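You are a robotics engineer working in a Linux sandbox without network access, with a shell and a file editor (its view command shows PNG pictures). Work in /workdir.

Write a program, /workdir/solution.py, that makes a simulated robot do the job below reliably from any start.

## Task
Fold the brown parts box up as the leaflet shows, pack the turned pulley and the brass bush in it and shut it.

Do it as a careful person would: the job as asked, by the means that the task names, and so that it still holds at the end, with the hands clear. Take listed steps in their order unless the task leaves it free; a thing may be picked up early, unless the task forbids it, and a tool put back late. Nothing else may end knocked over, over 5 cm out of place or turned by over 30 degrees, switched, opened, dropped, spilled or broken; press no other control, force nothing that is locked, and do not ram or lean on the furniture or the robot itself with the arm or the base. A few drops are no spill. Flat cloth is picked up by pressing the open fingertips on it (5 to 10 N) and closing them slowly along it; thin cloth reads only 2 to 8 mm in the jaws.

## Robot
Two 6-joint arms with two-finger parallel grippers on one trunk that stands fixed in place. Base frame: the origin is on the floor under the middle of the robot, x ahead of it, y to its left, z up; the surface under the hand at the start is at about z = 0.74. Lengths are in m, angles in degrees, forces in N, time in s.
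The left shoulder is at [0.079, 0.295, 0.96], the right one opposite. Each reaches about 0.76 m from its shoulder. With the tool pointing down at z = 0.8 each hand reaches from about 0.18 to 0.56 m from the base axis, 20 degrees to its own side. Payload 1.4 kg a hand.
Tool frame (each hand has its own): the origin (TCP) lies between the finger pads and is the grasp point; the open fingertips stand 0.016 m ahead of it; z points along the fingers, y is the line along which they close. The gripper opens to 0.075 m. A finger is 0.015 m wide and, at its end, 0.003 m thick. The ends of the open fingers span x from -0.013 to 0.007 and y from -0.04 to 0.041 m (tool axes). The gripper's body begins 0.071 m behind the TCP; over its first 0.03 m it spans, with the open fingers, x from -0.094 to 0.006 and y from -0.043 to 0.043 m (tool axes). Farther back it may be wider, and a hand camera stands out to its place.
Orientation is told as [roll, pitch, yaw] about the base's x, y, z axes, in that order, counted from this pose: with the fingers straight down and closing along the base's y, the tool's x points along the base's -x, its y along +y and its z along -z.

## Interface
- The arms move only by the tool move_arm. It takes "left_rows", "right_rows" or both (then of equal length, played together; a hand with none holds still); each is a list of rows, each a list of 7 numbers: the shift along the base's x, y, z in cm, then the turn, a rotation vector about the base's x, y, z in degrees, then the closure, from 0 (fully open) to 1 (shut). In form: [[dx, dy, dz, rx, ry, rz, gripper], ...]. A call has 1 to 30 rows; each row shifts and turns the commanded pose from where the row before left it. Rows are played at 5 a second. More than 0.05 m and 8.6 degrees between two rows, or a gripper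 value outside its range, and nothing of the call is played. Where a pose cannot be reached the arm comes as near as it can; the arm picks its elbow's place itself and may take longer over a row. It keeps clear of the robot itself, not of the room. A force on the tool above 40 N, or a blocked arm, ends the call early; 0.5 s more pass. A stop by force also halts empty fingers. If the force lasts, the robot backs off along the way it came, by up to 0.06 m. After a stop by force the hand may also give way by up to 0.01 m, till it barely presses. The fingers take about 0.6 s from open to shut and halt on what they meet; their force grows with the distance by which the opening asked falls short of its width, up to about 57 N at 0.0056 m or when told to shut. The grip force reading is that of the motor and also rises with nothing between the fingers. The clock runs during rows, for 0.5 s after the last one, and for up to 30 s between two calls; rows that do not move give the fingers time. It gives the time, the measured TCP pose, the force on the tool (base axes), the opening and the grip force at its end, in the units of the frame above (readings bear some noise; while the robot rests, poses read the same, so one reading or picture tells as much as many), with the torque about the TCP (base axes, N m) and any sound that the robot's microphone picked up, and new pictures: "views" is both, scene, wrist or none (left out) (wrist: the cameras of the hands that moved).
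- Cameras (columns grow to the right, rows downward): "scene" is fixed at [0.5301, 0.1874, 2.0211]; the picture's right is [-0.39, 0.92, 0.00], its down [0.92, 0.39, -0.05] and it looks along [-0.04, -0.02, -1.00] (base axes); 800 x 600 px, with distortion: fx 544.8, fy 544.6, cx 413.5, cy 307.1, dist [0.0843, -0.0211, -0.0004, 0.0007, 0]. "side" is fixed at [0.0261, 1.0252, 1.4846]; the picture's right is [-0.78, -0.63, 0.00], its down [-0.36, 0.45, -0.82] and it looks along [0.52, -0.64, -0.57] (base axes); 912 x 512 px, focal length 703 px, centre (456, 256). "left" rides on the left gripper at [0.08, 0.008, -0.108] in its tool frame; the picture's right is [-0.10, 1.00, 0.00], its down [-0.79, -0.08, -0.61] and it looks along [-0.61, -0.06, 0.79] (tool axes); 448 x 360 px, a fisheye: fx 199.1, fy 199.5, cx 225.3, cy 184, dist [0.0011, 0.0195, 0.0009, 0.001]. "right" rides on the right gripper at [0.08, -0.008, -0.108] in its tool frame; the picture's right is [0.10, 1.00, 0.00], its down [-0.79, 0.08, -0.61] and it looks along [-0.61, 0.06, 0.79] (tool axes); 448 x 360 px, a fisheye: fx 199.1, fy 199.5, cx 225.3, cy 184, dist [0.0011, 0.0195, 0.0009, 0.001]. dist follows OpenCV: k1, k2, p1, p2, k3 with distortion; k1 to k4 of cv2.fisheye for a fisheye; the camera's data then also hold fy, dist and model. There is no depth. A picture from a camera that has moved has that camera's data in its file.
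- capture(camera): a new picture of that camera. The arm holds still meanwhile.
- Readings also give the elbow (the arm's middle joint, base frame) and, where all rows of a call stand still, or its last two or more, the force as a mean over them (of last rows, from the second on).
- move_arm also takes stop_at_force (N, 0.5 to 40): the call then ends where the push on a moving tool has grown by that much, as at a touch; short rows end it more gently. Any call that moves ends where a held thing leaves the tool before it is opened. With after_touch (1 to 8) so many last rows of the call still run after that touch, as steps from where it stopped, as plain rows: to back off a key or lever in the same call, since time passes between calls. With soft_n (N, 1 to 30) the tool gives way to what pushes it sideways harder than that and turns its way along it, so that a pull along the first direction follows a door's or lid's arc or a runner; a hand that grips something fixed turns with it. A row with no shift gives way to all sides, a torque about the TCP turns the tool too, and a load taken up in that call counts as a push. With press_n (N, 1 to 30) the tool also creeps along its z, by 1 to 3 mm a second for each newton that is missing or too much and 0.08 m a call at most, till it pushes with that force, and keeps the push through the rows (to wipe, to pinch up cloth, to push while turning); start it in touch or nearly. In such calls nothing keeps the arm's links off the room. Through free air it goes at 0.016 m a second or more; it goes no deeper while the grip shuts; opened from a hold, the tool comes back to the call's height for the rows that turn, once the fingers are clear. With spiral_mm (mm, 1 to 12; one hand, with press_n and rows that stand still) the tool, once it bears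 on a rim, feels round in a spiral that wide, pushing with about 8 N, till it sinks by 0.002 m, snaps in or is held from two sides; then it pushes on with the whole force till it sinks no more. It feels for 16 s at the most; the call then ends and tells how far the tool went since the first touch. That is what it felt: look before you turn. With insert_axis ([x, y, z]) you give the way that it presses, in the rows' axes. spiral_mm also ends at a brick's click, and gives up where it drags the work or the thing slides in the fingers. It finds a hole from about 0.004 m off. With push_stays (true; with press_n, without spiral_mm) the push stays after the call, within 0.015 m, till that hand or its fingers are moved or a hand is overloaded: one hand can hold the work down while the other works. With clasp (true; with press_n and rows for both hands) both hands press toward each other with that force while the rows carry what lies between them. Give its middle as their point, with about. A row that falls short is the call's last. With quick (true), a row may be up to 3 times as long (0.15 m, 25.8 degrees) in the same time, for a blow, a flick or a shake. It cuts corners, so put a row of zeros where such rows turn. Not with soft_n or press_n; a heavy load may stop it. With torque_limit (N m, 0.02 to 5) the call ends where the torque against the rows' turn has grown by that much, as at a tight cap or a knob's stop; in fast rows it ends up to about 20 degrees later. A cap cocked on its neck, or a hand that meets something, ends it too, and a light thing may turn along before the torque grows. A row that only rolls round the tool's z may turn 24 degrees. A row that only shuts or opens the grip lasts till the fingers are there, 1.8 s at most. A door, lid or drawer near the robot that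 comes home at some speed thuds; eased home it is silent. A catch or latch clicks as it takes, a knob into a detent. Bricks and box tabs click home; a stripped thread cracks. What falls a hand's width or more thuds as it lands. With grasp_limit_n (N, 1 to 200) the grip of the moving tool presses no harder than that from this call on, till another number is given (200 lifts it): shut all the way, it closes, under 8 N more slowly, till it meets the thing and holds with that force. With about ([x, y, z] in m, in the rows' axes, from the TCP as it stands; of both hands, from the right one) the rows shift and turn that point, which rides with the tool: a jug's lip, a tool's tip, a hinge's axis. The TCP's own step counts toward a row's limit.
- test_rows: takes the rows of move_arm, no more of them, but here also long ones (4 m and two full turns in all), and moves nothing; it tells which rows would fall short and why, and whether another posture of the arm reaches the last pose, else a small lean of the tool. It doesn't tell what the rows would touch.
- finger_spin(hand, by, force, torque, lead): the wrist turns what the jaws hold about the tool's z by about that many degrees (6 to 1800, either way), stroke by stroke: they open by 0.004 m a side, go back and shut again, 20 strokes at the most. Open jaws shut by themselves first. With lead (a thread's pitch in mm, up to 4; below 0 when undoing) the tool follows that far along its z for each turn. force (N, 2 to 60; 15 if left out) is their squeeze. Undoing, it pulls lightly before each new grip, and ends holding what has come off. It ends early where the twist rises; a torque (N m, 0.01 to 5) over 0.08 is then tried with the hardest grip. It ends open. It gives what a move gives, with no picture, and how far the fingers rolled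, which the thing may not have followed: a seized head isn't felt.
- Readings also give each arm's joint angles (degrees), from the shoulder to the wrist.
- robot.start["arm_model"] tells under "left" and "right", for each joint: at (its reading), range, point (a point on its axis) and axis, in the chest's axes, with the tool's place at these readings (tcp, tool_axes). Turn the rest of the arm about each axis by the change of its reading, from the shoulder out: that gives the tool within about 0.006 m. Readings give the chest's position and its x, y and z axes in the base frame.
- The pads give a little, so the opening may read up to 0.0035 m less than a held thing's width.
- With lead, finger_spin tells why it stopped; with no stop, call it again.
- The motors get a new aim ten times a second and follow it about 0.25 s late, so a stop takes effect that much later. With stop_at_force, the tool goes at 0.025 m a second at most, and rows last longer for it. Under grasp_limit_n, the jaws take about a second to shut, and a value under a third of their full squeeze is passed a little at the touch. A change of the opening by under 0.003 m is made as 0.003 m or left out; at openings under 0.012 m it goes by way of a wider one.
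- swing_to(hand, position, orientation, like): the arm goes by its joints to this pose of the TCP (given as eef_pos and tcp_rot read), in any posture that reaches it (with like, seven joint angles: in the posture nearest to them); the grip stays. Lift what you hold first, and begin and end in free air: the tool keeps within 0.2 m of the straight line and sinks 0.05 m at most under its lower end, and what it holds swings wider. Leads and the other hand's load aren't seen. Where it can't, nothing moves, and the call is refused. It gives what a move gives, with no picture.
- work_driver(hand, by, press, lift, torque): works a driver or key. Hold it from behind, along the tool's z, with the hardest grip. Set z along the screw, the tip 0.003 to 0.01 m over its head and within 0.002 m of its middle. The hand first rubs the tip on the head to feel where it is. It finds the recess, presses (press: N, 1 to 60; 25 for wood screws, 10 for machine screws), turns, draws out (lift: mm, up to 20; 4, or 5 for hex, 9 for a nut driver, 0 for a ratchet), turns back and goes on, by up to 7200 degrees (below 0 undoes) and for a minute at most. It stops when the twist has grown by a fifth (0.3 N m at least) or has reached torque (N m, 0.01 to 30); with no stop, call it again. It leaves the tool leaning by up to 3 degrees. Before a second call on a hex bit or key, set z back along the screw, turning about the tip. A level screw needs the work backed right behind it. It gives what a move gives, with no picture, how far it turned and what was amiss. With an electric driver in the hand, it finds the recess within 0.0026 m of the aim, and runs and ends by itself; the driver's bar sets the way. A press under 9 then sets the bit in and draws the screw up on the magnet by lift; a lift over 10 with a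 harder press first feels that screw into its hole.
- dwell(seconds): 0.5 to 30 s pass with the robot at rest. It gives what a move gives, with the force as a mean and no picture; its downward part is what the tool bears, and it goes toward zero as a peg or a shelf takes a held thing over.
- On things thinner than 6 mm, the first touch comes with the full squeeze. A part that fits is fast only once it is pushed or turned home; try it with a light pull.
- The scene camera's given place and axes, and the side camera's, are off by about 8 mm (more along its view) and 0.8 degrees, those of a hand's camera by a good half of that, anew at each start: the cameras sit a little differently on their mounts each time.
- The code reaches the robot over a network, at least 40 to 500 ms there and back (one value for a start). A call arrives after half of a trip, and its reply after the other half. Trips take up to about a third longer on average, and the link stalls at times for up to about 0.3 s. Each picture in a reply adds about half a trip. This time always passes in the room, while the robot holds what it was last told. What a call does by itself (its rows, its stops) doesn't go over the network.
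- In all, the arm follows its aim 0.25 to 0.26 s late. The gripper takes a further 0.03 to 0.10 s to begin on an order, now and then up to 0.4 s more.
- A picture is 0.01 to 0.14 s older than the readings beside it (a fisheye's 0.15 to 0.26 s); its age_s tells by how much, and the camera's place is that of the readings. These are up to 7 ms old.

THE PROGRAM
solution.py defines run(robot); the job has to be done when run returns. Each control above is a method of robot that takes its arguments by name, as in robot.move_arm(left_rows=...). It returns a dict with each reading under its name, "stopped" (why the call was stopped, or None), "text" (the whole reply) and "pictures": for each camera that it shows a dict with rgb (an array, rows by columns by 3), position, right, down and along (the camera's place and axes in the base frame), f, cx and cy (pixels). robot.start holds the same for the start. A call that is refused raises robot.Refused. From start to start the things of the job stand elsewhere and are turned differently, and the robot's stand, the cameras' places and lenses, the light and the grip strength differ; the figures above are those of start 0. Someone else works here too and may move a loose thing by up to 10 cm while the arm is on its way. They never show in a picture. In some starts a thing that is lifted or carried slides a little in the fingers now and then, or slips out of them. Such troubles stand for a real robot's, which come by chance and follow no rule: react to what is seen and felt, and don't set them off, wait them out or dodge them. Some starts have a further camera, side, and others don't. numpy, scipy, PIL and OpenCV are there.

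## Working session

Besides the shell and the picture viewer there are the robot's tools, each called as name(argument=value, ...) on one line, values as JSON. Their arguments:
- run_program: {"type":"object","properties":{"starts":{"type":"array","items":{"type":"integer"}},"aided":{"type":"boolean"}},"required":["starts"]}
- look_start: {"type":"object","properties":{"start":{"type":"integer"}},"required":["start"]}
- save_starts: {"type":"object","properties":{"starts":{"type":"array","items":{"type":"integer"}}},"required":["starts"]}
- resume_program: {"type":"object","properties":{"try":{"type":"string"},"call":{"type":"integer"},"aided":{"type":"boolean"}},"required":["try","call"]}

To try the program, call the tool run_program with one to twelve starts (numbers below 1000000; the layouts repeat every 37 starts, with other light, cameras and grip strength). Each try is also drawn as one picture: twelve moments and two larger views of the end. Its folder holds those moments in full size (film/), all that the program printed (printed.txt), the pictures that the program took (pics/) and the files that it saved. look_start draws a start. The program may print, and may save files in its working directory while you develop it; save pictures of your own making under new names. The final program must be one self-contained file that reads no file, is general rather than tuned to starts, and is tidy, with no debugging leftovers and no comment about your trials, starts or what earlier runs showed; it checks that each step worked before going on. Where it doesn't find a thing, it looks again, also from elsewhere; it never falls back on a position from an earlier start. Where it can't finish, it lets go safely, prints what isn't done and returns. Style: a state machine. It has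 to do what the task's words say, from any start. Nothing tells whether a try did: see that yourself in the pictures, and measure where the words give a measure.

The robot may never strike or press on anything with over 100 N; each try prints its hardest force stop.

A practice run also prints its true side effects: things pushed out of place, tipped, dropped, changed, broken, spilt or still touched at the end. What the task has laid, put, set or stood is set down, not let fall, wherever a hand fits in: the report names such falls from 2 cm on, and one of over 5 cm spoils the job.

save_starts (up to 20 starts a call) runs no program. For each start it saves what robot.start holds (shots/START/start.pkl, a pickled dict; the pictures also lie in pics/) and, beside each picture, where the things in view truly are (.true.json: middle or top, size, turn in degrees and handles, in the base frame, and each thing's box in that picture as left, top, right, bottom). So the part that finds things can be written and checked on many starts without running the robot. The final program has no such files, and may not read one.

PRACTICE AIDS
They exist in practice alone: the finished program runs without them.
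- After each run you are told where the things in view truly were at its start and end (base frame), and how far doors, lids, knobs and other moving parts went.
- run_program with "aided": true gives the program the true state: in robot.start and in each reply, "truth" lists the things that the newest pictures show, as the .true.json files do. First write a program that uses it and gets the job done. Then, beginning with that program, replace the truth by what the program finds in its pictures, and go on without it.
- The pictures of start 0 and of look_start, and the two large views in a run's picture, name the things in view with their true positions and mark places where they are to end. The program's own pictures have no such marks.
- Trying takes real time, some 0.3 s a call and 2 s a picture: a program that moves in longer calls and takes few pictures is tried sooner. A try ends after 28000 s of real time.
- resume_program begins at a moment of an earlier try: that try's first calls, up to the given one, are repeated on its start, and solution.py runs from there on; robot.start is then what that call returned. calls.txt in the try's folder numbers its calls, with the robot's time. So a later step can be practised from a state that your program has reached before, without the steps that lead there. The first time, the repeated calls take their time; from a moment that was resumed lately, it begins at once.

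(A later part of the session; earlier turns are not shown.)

View /workdir/w/leaf0.png

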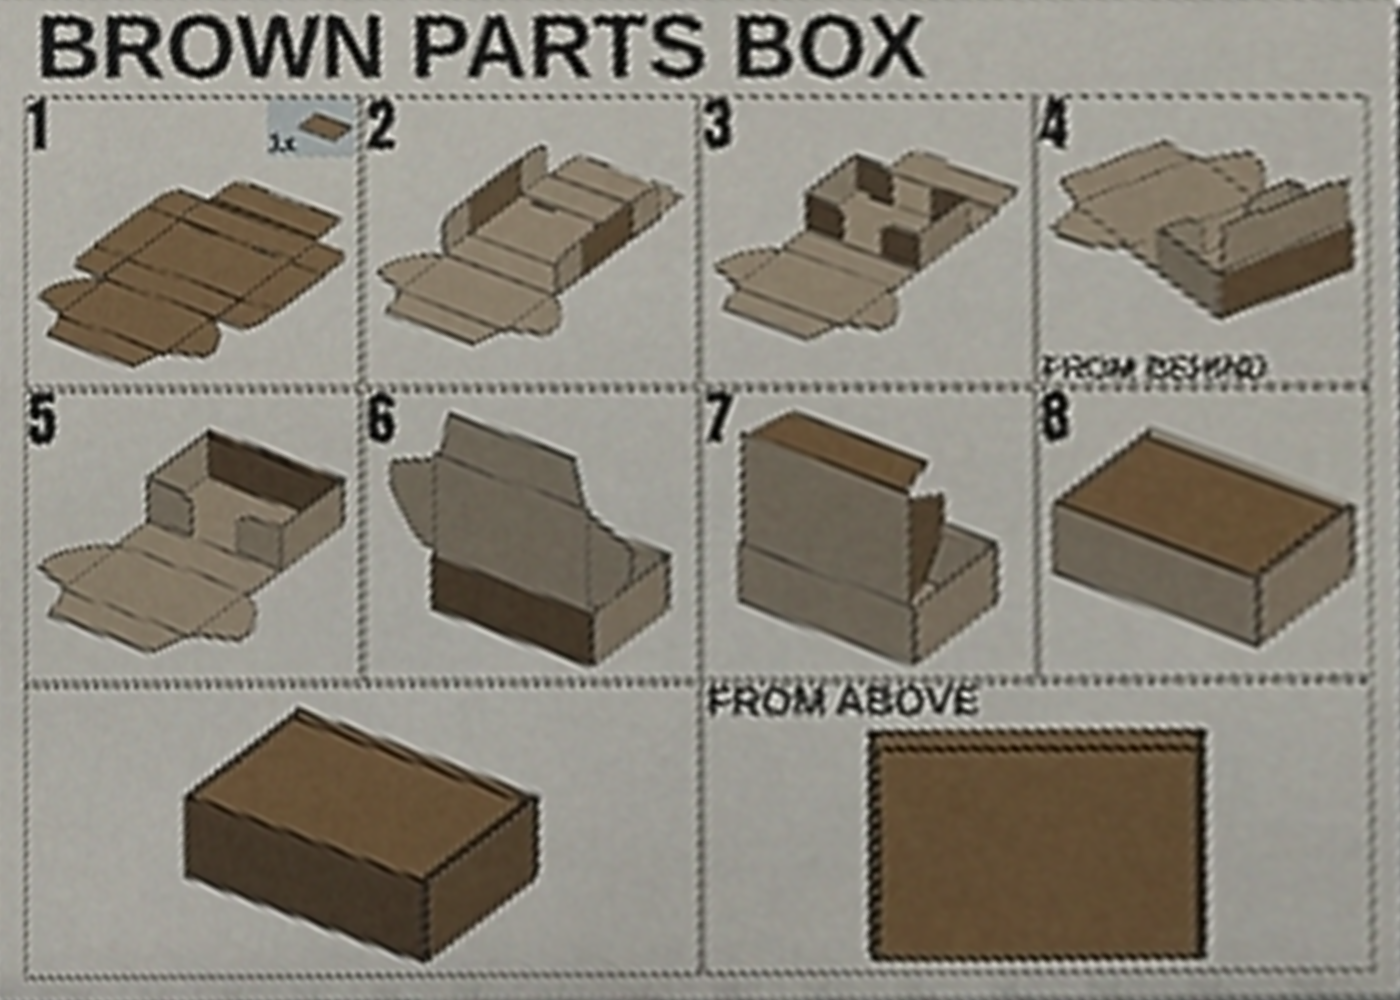

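View /workdir/w/blank0.png

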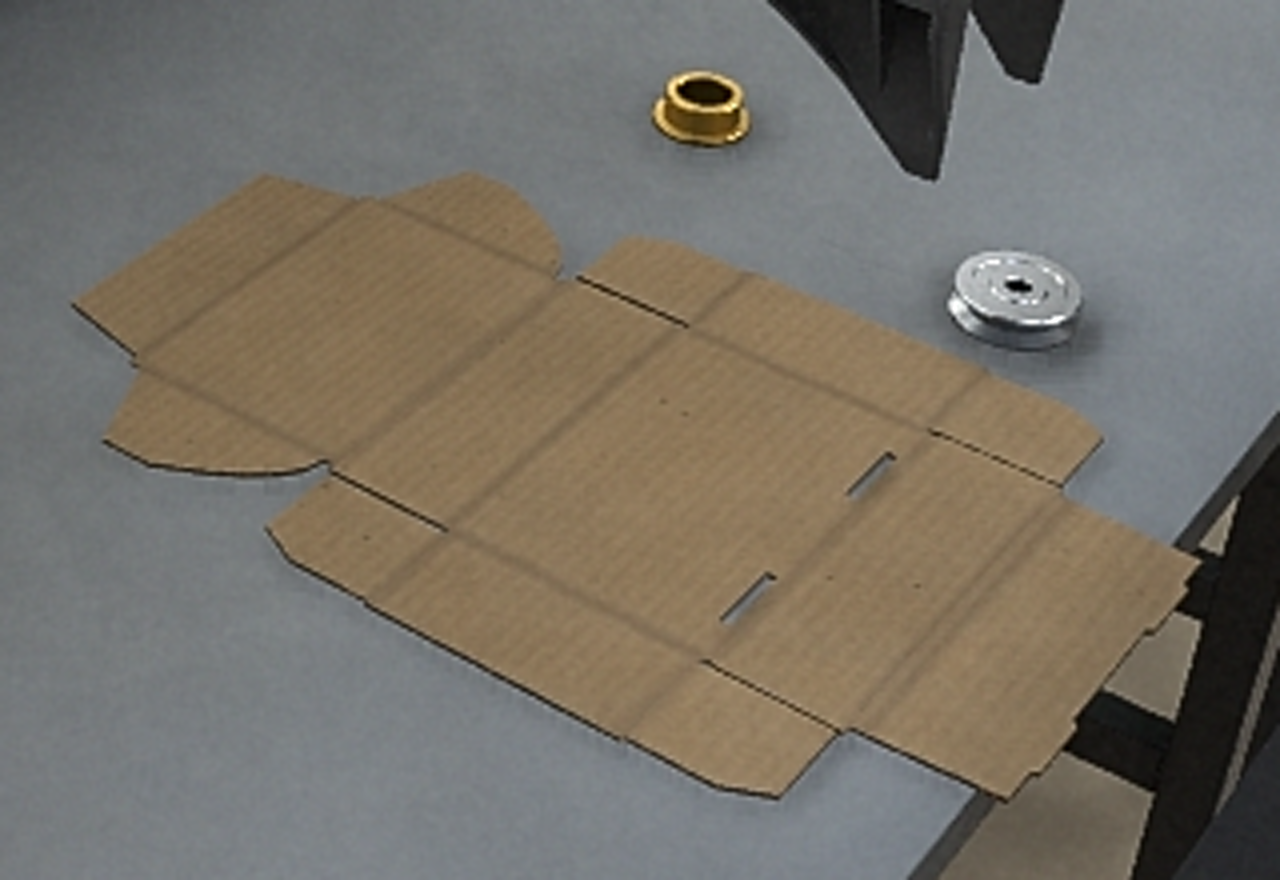

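View /workdir/w/scenes0.png

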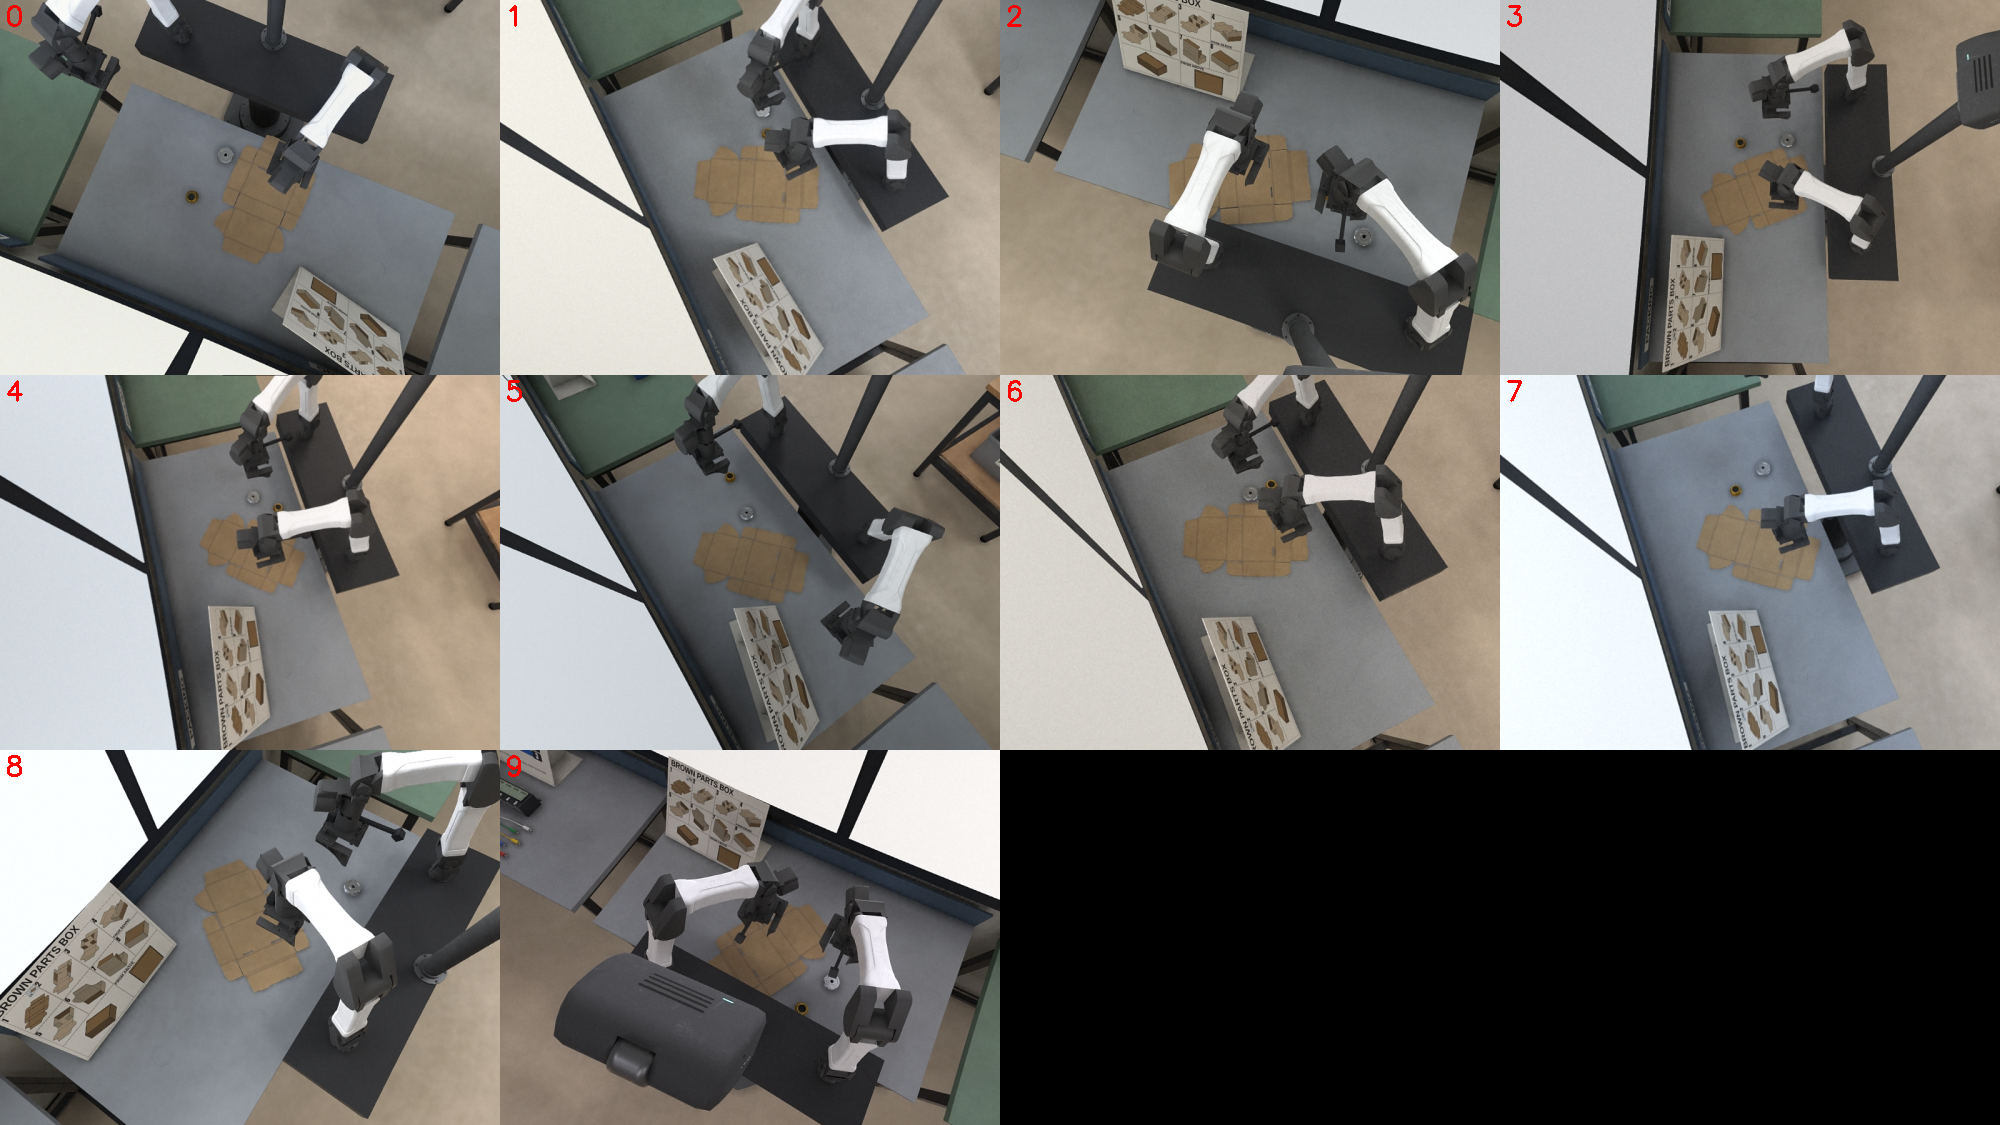

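View /workdir/w/scenes1.png

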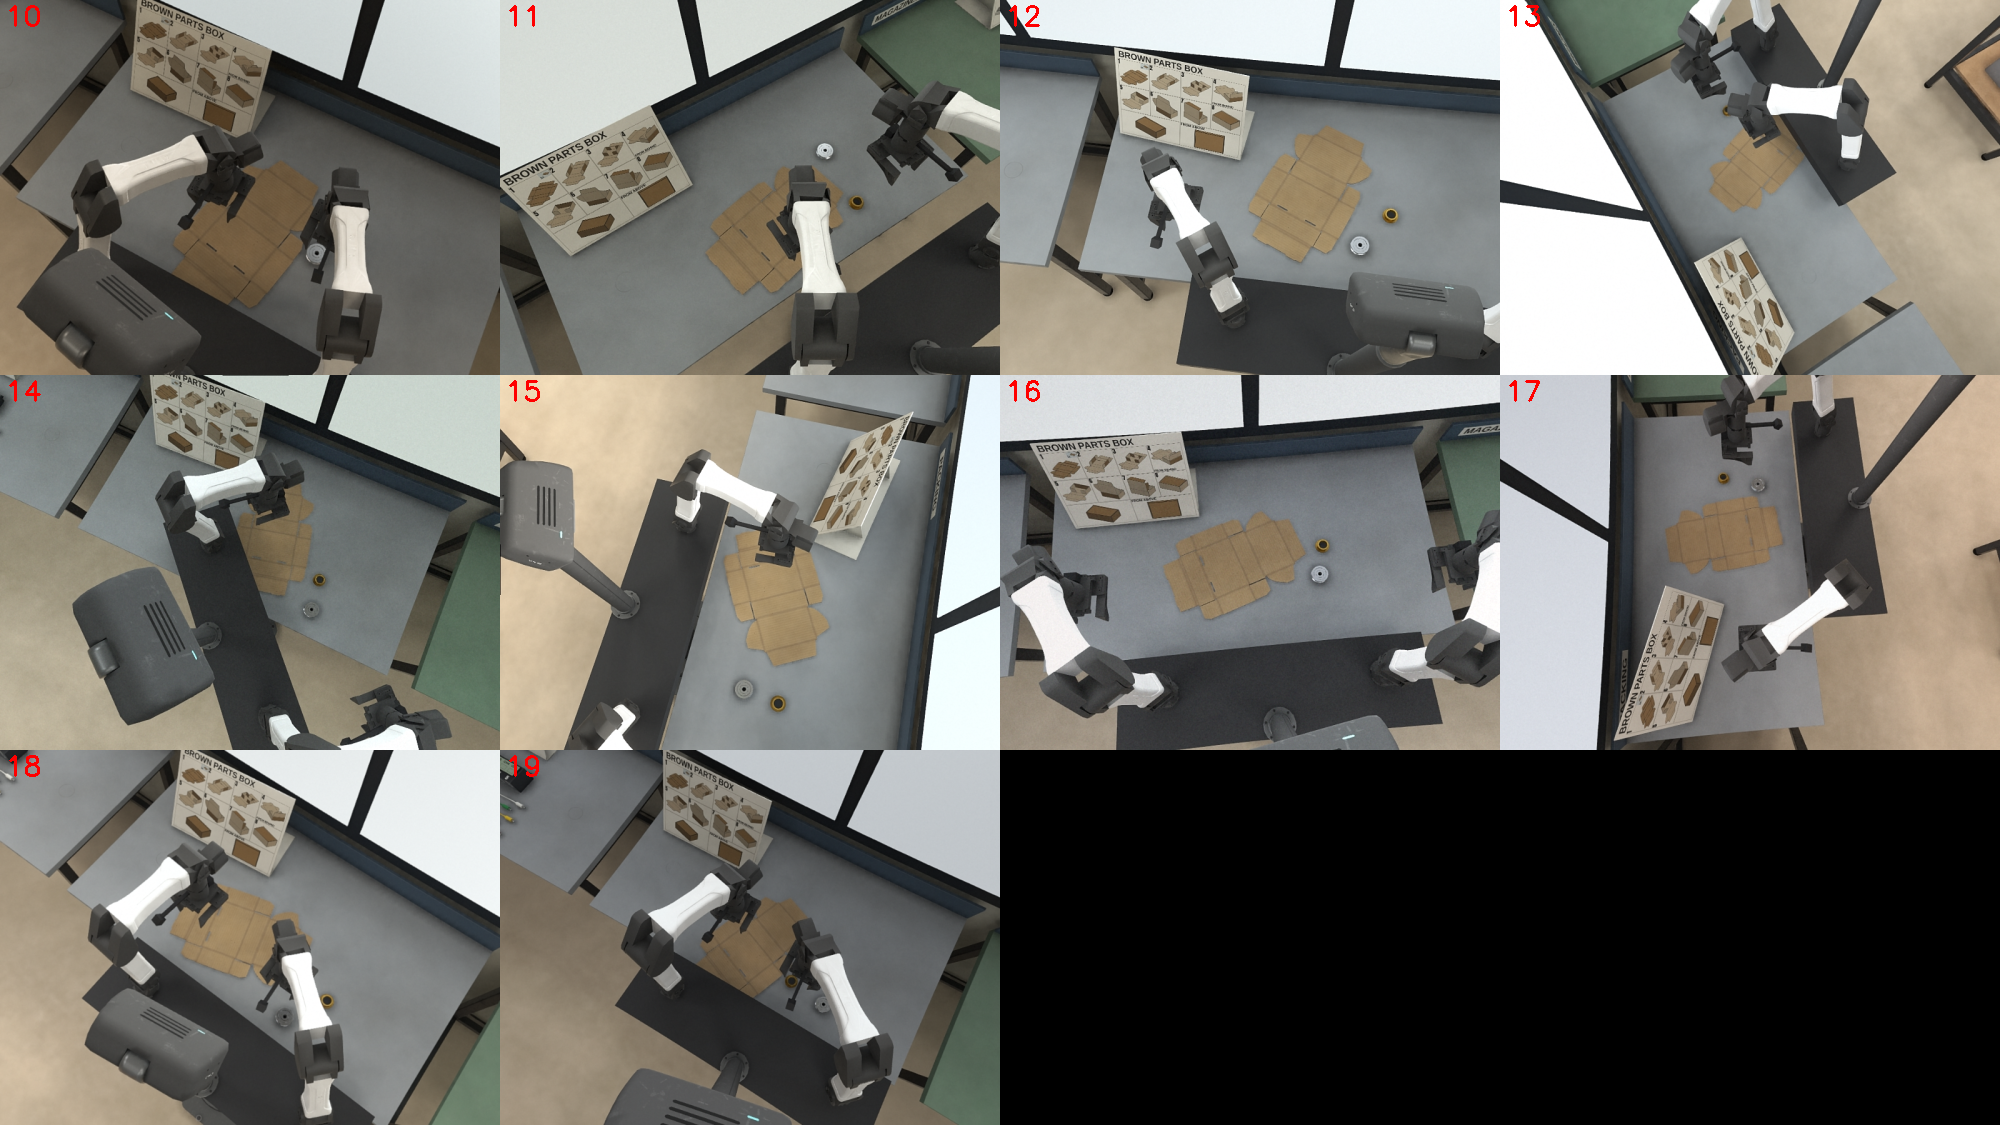

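View /workdir/w/scenes2.png

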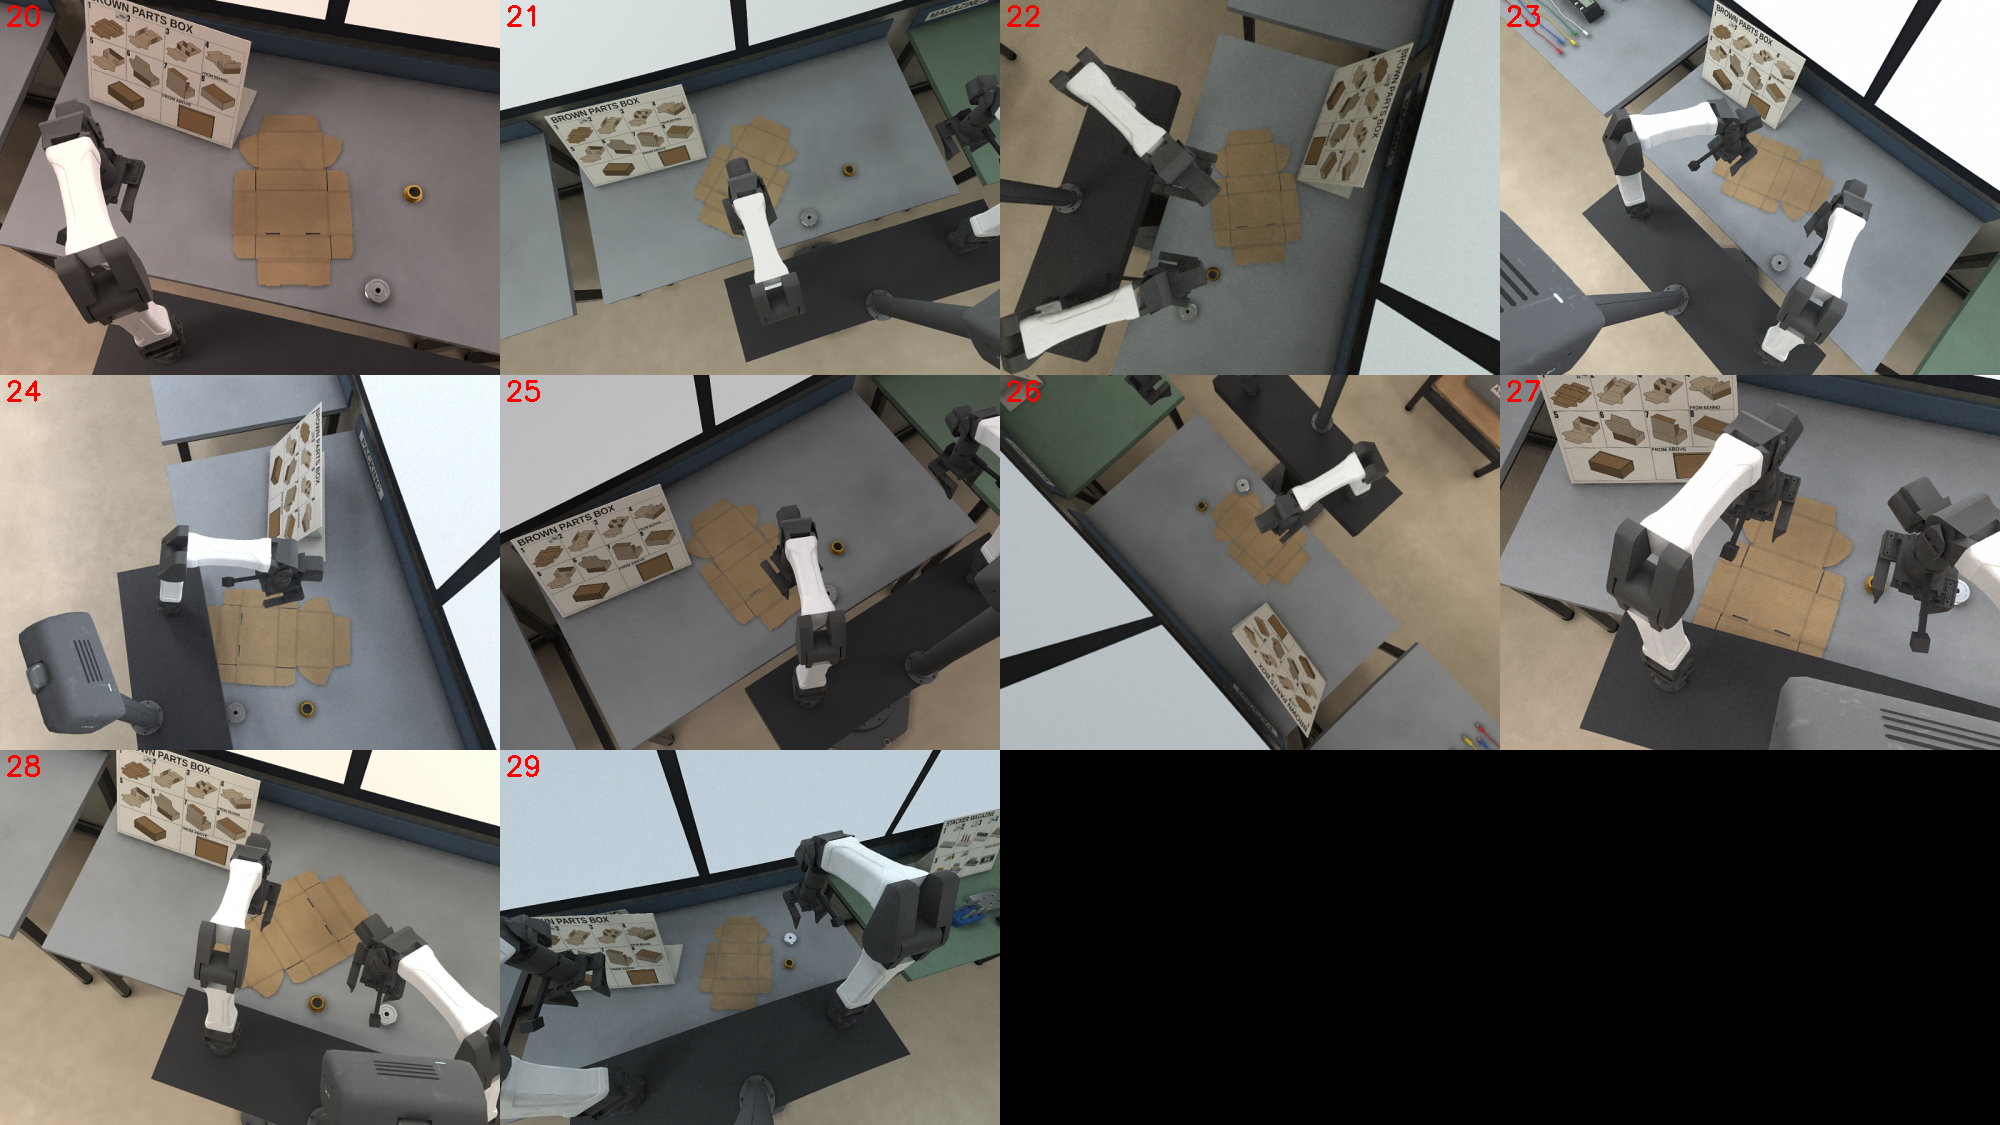

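View /workdir/w/scenes3.png

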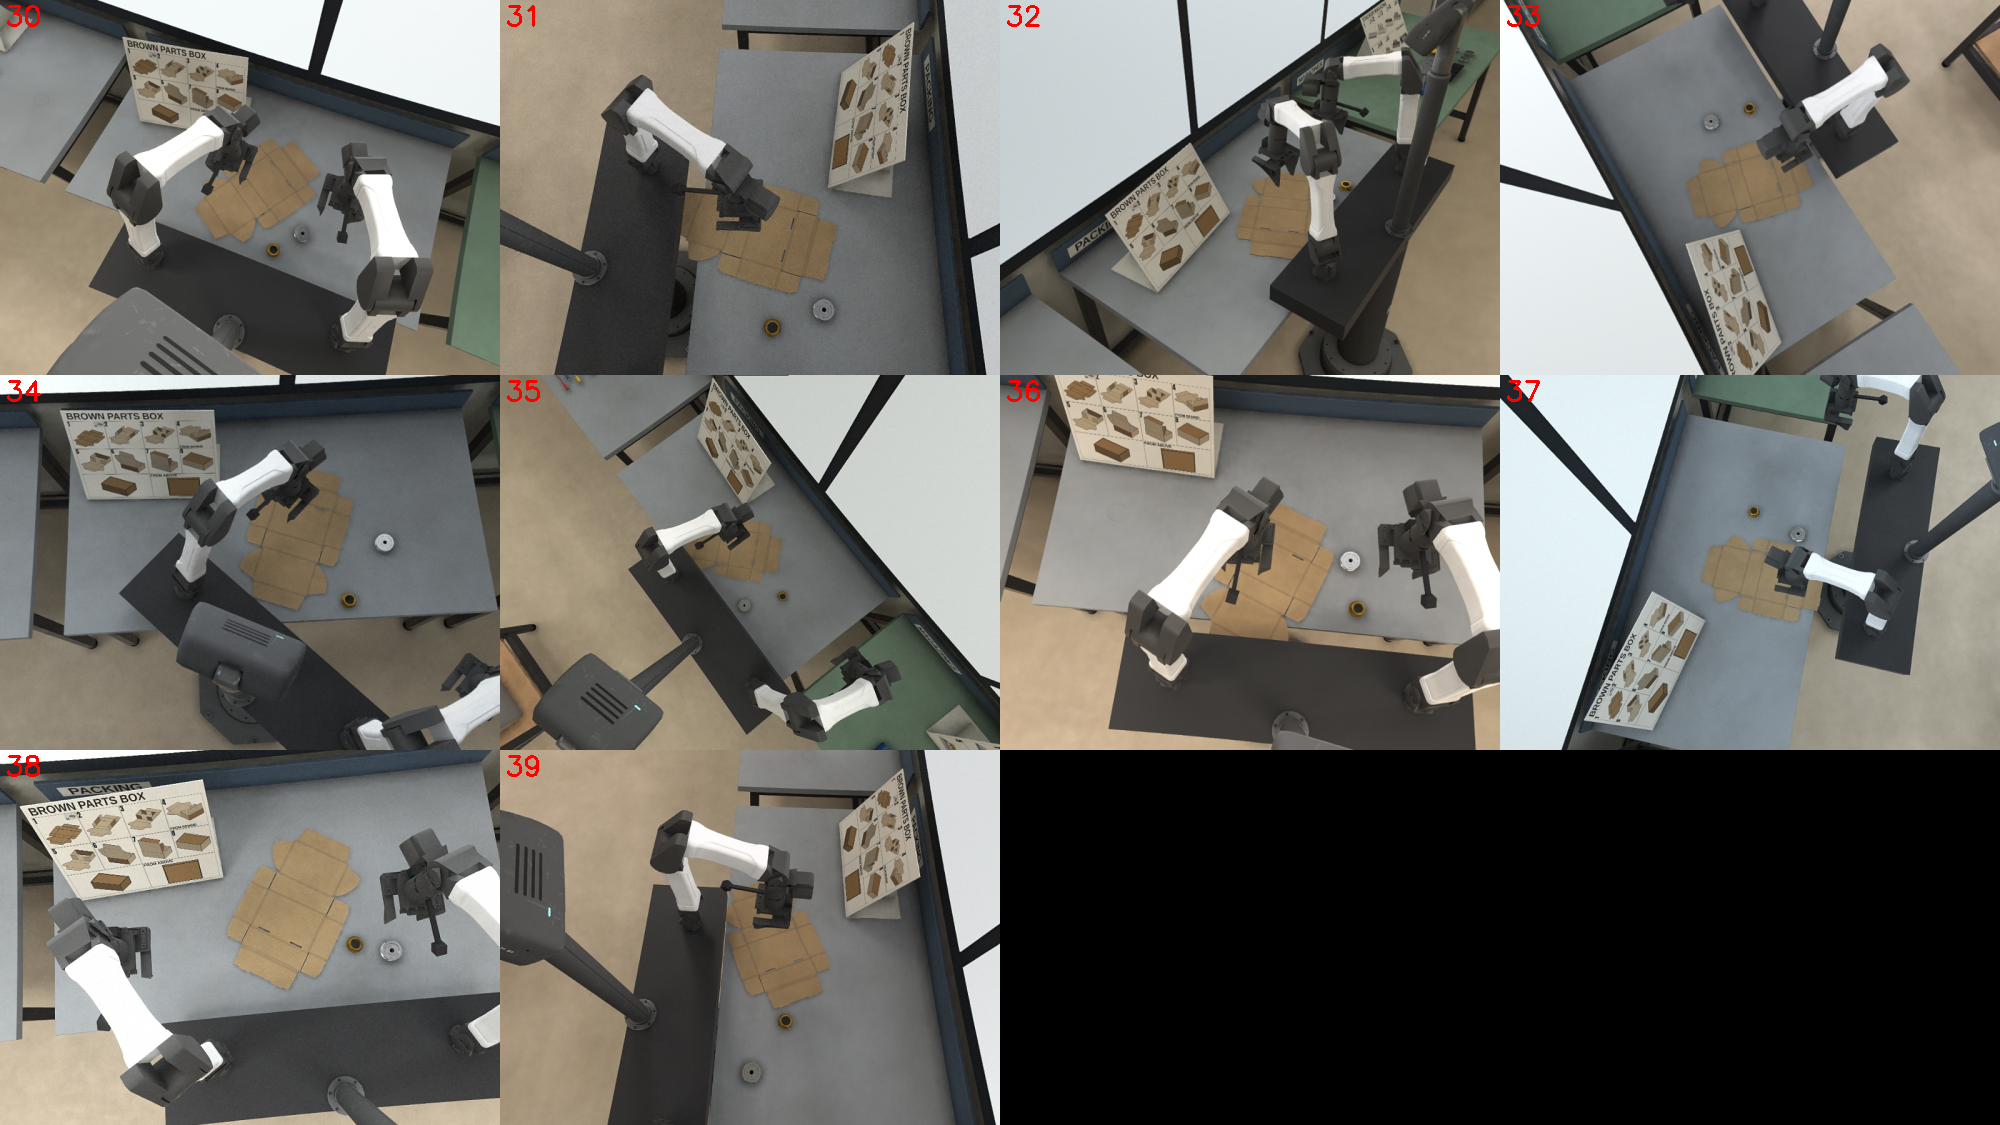

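```bash
cd /workdir; cat > w/geo.py <<'E'
import json,glob,numpy as np,collections
acc=collections.defaultdict(list)
def things(i):
    T={}
    for f in glob.glob(f'/workdir/shots/{i}/pics/*.true.json'):
        for t in json.load(open(f))['things']: T[t['name']]=t
    return T
def frame(T):
    b=T['brown parts box']; c=np.array(b['centre'][:2]); y=np.radians(b['yaw'])
    ns=[n for n in ('lid','inner wall','back wall','wall top','front wall','tuck flap') if 'brown parts box '+n in T]
    P=np.array([T['brown parts box '+n]['centre'][:2] for n in ns]+[c])
    u,s,v=np.linalg.svd(P-P.mean(0)); Y=v[0]
    if Y@np.array([-np.sin(y),np.cos(y)])<0: Y=-Y
    return c,np.array([[Y[1],-Y[0]],Y])
if __name__=='__main__':
  for i in range(37):
    T=things(i); c,R=frame(T)
    for n,t in T.items():
        if n.startswith('brown'):
            for k in ('centre','pivot','top'):
                if k in t: acc[n,k].append(np.r_[R@(np.array(t[k][:2])-c),t[k][2]])
            if 'handles' in t: acc[n,'h'].append(np.r_[R@(np.array(t['handles'][0][:2])-c),0])
            if 'axis' in t: acc[n,'ax'].append(np.r_[R@(np.array(t['axis'][:2])),0]/1000)
  for k,v in acc.items(): print(k[0][16:],k[1],len(v),np.round(np.mean(v,0)*1000,1))
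  names=set()
  for i in range(40): names|=set(things(i))
  print([n for n in names if not n.startswith('brown')])
  import pickle
  for i in range(37):
    s=pickle.load(open(f'/workdir/shots/{i}/start.pkl','rb')); T=things(i); l=T.get('leaflet')
    p=s['pictures']['scene']
    print(i,p['position'],round(p['f']),p['rgb'].shape[:2],l and (l['centre'][:2],l['yaw']), s['chest position'])
E
python3 w/geo.py
```

```text
 centre 37 [  0.   0. 741.]
inside top 37 [ -0.    1.7 743. ]
front wall centre 36 [ 1.00e-01 -9.07e+01  7.41e+02]
front wall pivot 36 [ -0.  -61.5 741. ]
front wall ax 36 [-1.  0.  0.]
wall top centre 33 [   0.  -123.1  741. ]
wall top pivot 33 [-1.000e-01 -1.196e+02  7.410e+02]
wall top ax 33 [-1.  0.  0.]
inner wall centre 29 [  -0.  -155.1  741. ]
inner wall pivot 29 [  -0.  -126.4  741. ]
inner wall h 29 [-1.000e-01 -1.755e+02  0.000e+00]
inner wall ax 29 [-1.  0.  0.]
left front ear centre 36 [-119.9  -88.3  741. ]
left front ear pivot 36 [-120.9  -58.8  741. ]
left front ear h 36 [-108.4 -110.7    0. ]
left front ear ax 36 [-1. -0.  0.]
left side centre 36 [-1.206e+02 -7.000e-01  7.410e+02]
left side pivot 36 [-9.14e+01 -6.00e-01  7.41e+02]
left side ax 36 [-0.  1.  0.]
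right front ear centre 29 [120.4 -87.6 741. ]
right front ear pivot 29 [121.2 -58.3 741. ]
right front ear h 29 [ 116.1 -110.1    0. ]
right front ear ax 29 [-1.  0.  0.]
right side centre 34 [120.7   0.  741. ]
right side pivot 34 [9.15e+01 1.00e-01 7.41e+02]
right side ax 34 [-0. -1.  0.]
back wall centre 34 [  0.   90.8 741. ]
back wall pivot 34 [ -0.   61.6 741. ]
back wall ax 34 [ 1. -0.  0.]
left back ear centre 28 [-121.    86.7  741. ]
left back ear pivot 28 [-121.6   57.3  741. ]
left back ear h 28 [-109.9  109.2    0. ]
left back ear ax 28 [1. 0. 0.]
right back ear centre 34 [120.5  87.7 741. ]
right back ear pivot 34 [121.3  58.2 741. ]
right back ear h 34 [116.2 110.2   0. ]
right back ear ax 34 [ 1. -0.  0.]
lid centre 32 [  0.  176.3 741. ]
lid pivot 32 [-1.000e-01  1.196e+02  7.410e+02]
lid ax 32 [ 1. -0.  0.]
left lid wing centre 14 [-107.6  179.1  741. ]
left lid wing pivot 14 [-86.8 176.4 741. ]
left lid wing h 14 [-128.8  193.9    0. ]
left lid wing ax 14 [-0.  1.  0.]
right lid wing centre 29 [107.9 179.  741. ]
right lid wing pivot 29 [ 87.  176.4 741. ]
right lid wing h 29 [128.9 193.8   0. ]
right lid wing ax 29 [-0. -1.  0.]
lid flap centre 13 [2.00e-01 2.57e+02 7.41e+02]
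lid flap pivot 13 [2.000e-01 2.325e+02 7.410e+02]
lid flap h 13 [2.000e-01 2.744e+02 0.000e+00]
lid flap ax 13 [ 1. -0.  0.]
['turned pulley', 'leaflet', 'brass bush']
0 [0.5301 0.1874 2.0211] 545 (600, 800) None [-0.0, -0.0, 0.9598]
1 [0.6505 0.4269 2.1832] 629 (600, 800) None [-0.0, -0.0001, 0.96]
2 [0.0995 0.164  1.8835] 555 (600, 800) None [-0.0001, 0.0001, 0.9599]
3 [0.4484 0.3515 2.183 ] 549 (600, 800) None [0.0001, 0.0001, 0.9599]
4 [0.5398 0.4847 1.8404] 407 (600, 800) None [-0.0001, -0.0, 0.96]
5 [0.6367 0.4185 1.8277] 430 (600, 800) ([0.626, 0.488], -104.0) [-0.0, 0.0, 0.96]
6 [0.6948 0.5503 2.1768] 656 (600, 800) None [0.0, 0.0, 0.9599]
7 [0.6387 0.5492 2.245 ] 637 (600, 800) None [-0.0001, -0.0, 0.96]
8 [0.1791 0.5023 1.8566] 582 (600, 800) None [0.0001, -0.0, 0.96]
9 [ 0.0052 -0.0893  1.8312] 479 (600, 800) None [0.0001, -0.0003, 0.96]
10 [-0.0202 -0.1909  2.1047] 812 (600, 800) None [0.0, -0.0, 0.96]
11 [0.1791 0.3498 1.8344] 571 (600, 800) None [0.0001, -0.0001, 0.9602]
12 [-0.1521  0.1858  2.2416] 812 (600, 800) None [-0.0002, -0.0001, 0.9602]
13 [0.5036 0.3712 1.8753] 418 (600, 800) None [0.0, -0.0002, 0.9599]
14 [ 0.1128 -0.0265  1.9262] 488 (600, 800) None [0.0001, -0.0, 0.96]
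15 [ 0.411  -0.2085  2.2776] 746 (600, 800) None [0.0001, 0.0, 0.9599]
16 [0.1163 0.0437 1.9   ] 568 (600, 800) None [0.0002, -0.0001, 0.96]
17 [0.3764 0.453  1.8462] 447 (600, 800) ([0.652, 0.522], -108.0) [0.0, -0.0001, 0.9602]
18 [ 0.0261 -0.1437  2.1288] 694 (600, 800) None [0.0001, -0.0, 0.9602]
19 [0.116  0.0147 1.8441] 470 (600, 800) None [0.0001, 0.0, 0.96]
20 [0.0254 0.1098 1.9421] 787 (600, 800) None [-0.0001, 0.0001, 0.9601]
21 [0.1224 0.3137 1.9377] 542 (600, 800) None [-0.0001, 0.0001, 0.96]
22 [0.5291 0.0895 1.8793] 525 (600, 800) None [0.0, -0.0, 0.9599]
23 [ 0.1765 -0.178   1.8126] 455 (600, 800) None [-0.0001, 0.0001, 0.9597]
24 [ 0.2304 -0.183   2.296 ] 812 (600, 800) None [-0.0001, 0.0001, 0.96]
25 [-0.0293  0.5155  2.2177] 788 (600, 800) None [0.0002, 0.0001, 0.9599]
26 [0.5796 0.3193 2.0094] 457 (600, 800) None [0.0001, -0.0001, 0.9598]
27 [-0.0138  0.0969  1.8219] 776 (600, 800) None [-0.0, 0.0001, 0.9599]
28 [-0.1008  0.1467  2.1512] 812 (600, 800) None [-0.0002, -0.0, 0.96]
29 [ 0.0256 -0.0218  1.4835] 296 (600, 800) ([0.524, 0.401], -104.0) [-0.0002, 0.0001, 0.9601]
30 [ 0.0818 -0.0406  1.7862] 468 (600, 800) None [-0.0002, -0.0, 0.9602]
31 [ 0.3998 -0.1706  1.9683] 686 (600, 800) None [0.0001, 0.0, 0.96]
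32 [-0.3441  1.2287  2.0136] 812 (600, 800) None [-0.0001, 0.0001, 0.9599]
33 [0.5402 0.496  1.9383] 504 (600, 800) None [0.0, -0.0002, 0.9601]
34 [-0.0597 -0.051   2.261 ] 812 (600, 800) None [-0.0, -0.0, 0.96]
35 [0.3187 0.0082 2.0035] 408 (600, 800) None [0.0, 0.0001, 0.9599]
36 [0.1031 0.0974 1.8664] 626 (600, 800) None [-0.0001, 0.0001, 0.9598]
```

```bash
cd /workdir; cat > w/cam.py <<'E'
import numpy as np, cv2
def project(c,P,R=None,t=None):
    if R is None: R=np.array([c['right'],c['down'],c['along']],float); t=np.array(c['position'],float)
    q=(np.asarray(P,float)-t)@R.T
    x,y,z=q[...,0],q[...,1],q[...,2]
    d=c.get('dist'); m=c.get('model')
    if m=='fisheye':
        r=np.hypot(x,y)+1e-12; th=np.arctan2(r,z); t2=th*th
        td=th*(1+t2*(d[0]+t2*(d[1]+t2*(d[2]+t2*d[3]))))
        u,v=td*x/r,td*y/r
    else:
        z=np.maximum(z,1e-3);u,v=x/z,y/z
        if d is not None:
            r2=np.minimum(u*u+v*v,4); k=1+r2*(d[0]+r2*(d[1]+r2*d[4]))
            u,v=u*k+2*d[2]*u*v+d[3]*(r2+2*u*u),v*k+d[2]*(r2+2*v*v)+2*d[3]*u*v
    return np.stack([c['f']*u+c['cx'],c.get('fy',c['f'])*v+c['cy']],-1)
E
cat > w/top.py <<'E'
import pickle,numpy as np,cv2,sys
sys.path.insert(0,'w')
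from cam import project
res=0.004
xs=np.arange(1.0,-0.0,-res); ys=np.arange(0.95,-0.65,-res)
X,Y=np.meshgrid(xs,ys,indexing='ij'); P=np.stack([X,Y,X*0+0.74],-1)
ims=[]
for i in range(37):
    s=pickle.load(open(f'shots/{i}/start.pkl','rb')); c=s['pictures']['scene']
    uv=project(c,P).astype(np.float32)
    im=cv2.remap(c['rgb'][...,::-1].copy(),uv[...,0],uv[...,1],cv2.INTER_LINEAR)
    px=lambda x,y:(int((0.95-y)/res),int((1.0-x)/res))
    for x in (0.2,0.4,0.6): cv2.line(im,px(x,1),px(x,-1),(0,255,255),1)
    cv2.line(im,px(0,0),px(1,0),(0,255,255),1)
    for y in (.3,-.3): cv2.circle(im,px(0.06,y),int(0.49/res),(0,0,255),1)
    cv2.putText(im,str(i),(5,25),0,0.9,(0,0,255),2); ims.append(im)
ims+=[ims[0]*0]*3
for k in range(2): cv2.imwrite(f'w/top{k}.png',np.vstack([np.hstack(ims[k*20+r*5:k*20+r*5+5]) for r in range(4)]))
E
python3 w/top.py
```

```text
(no output)
```

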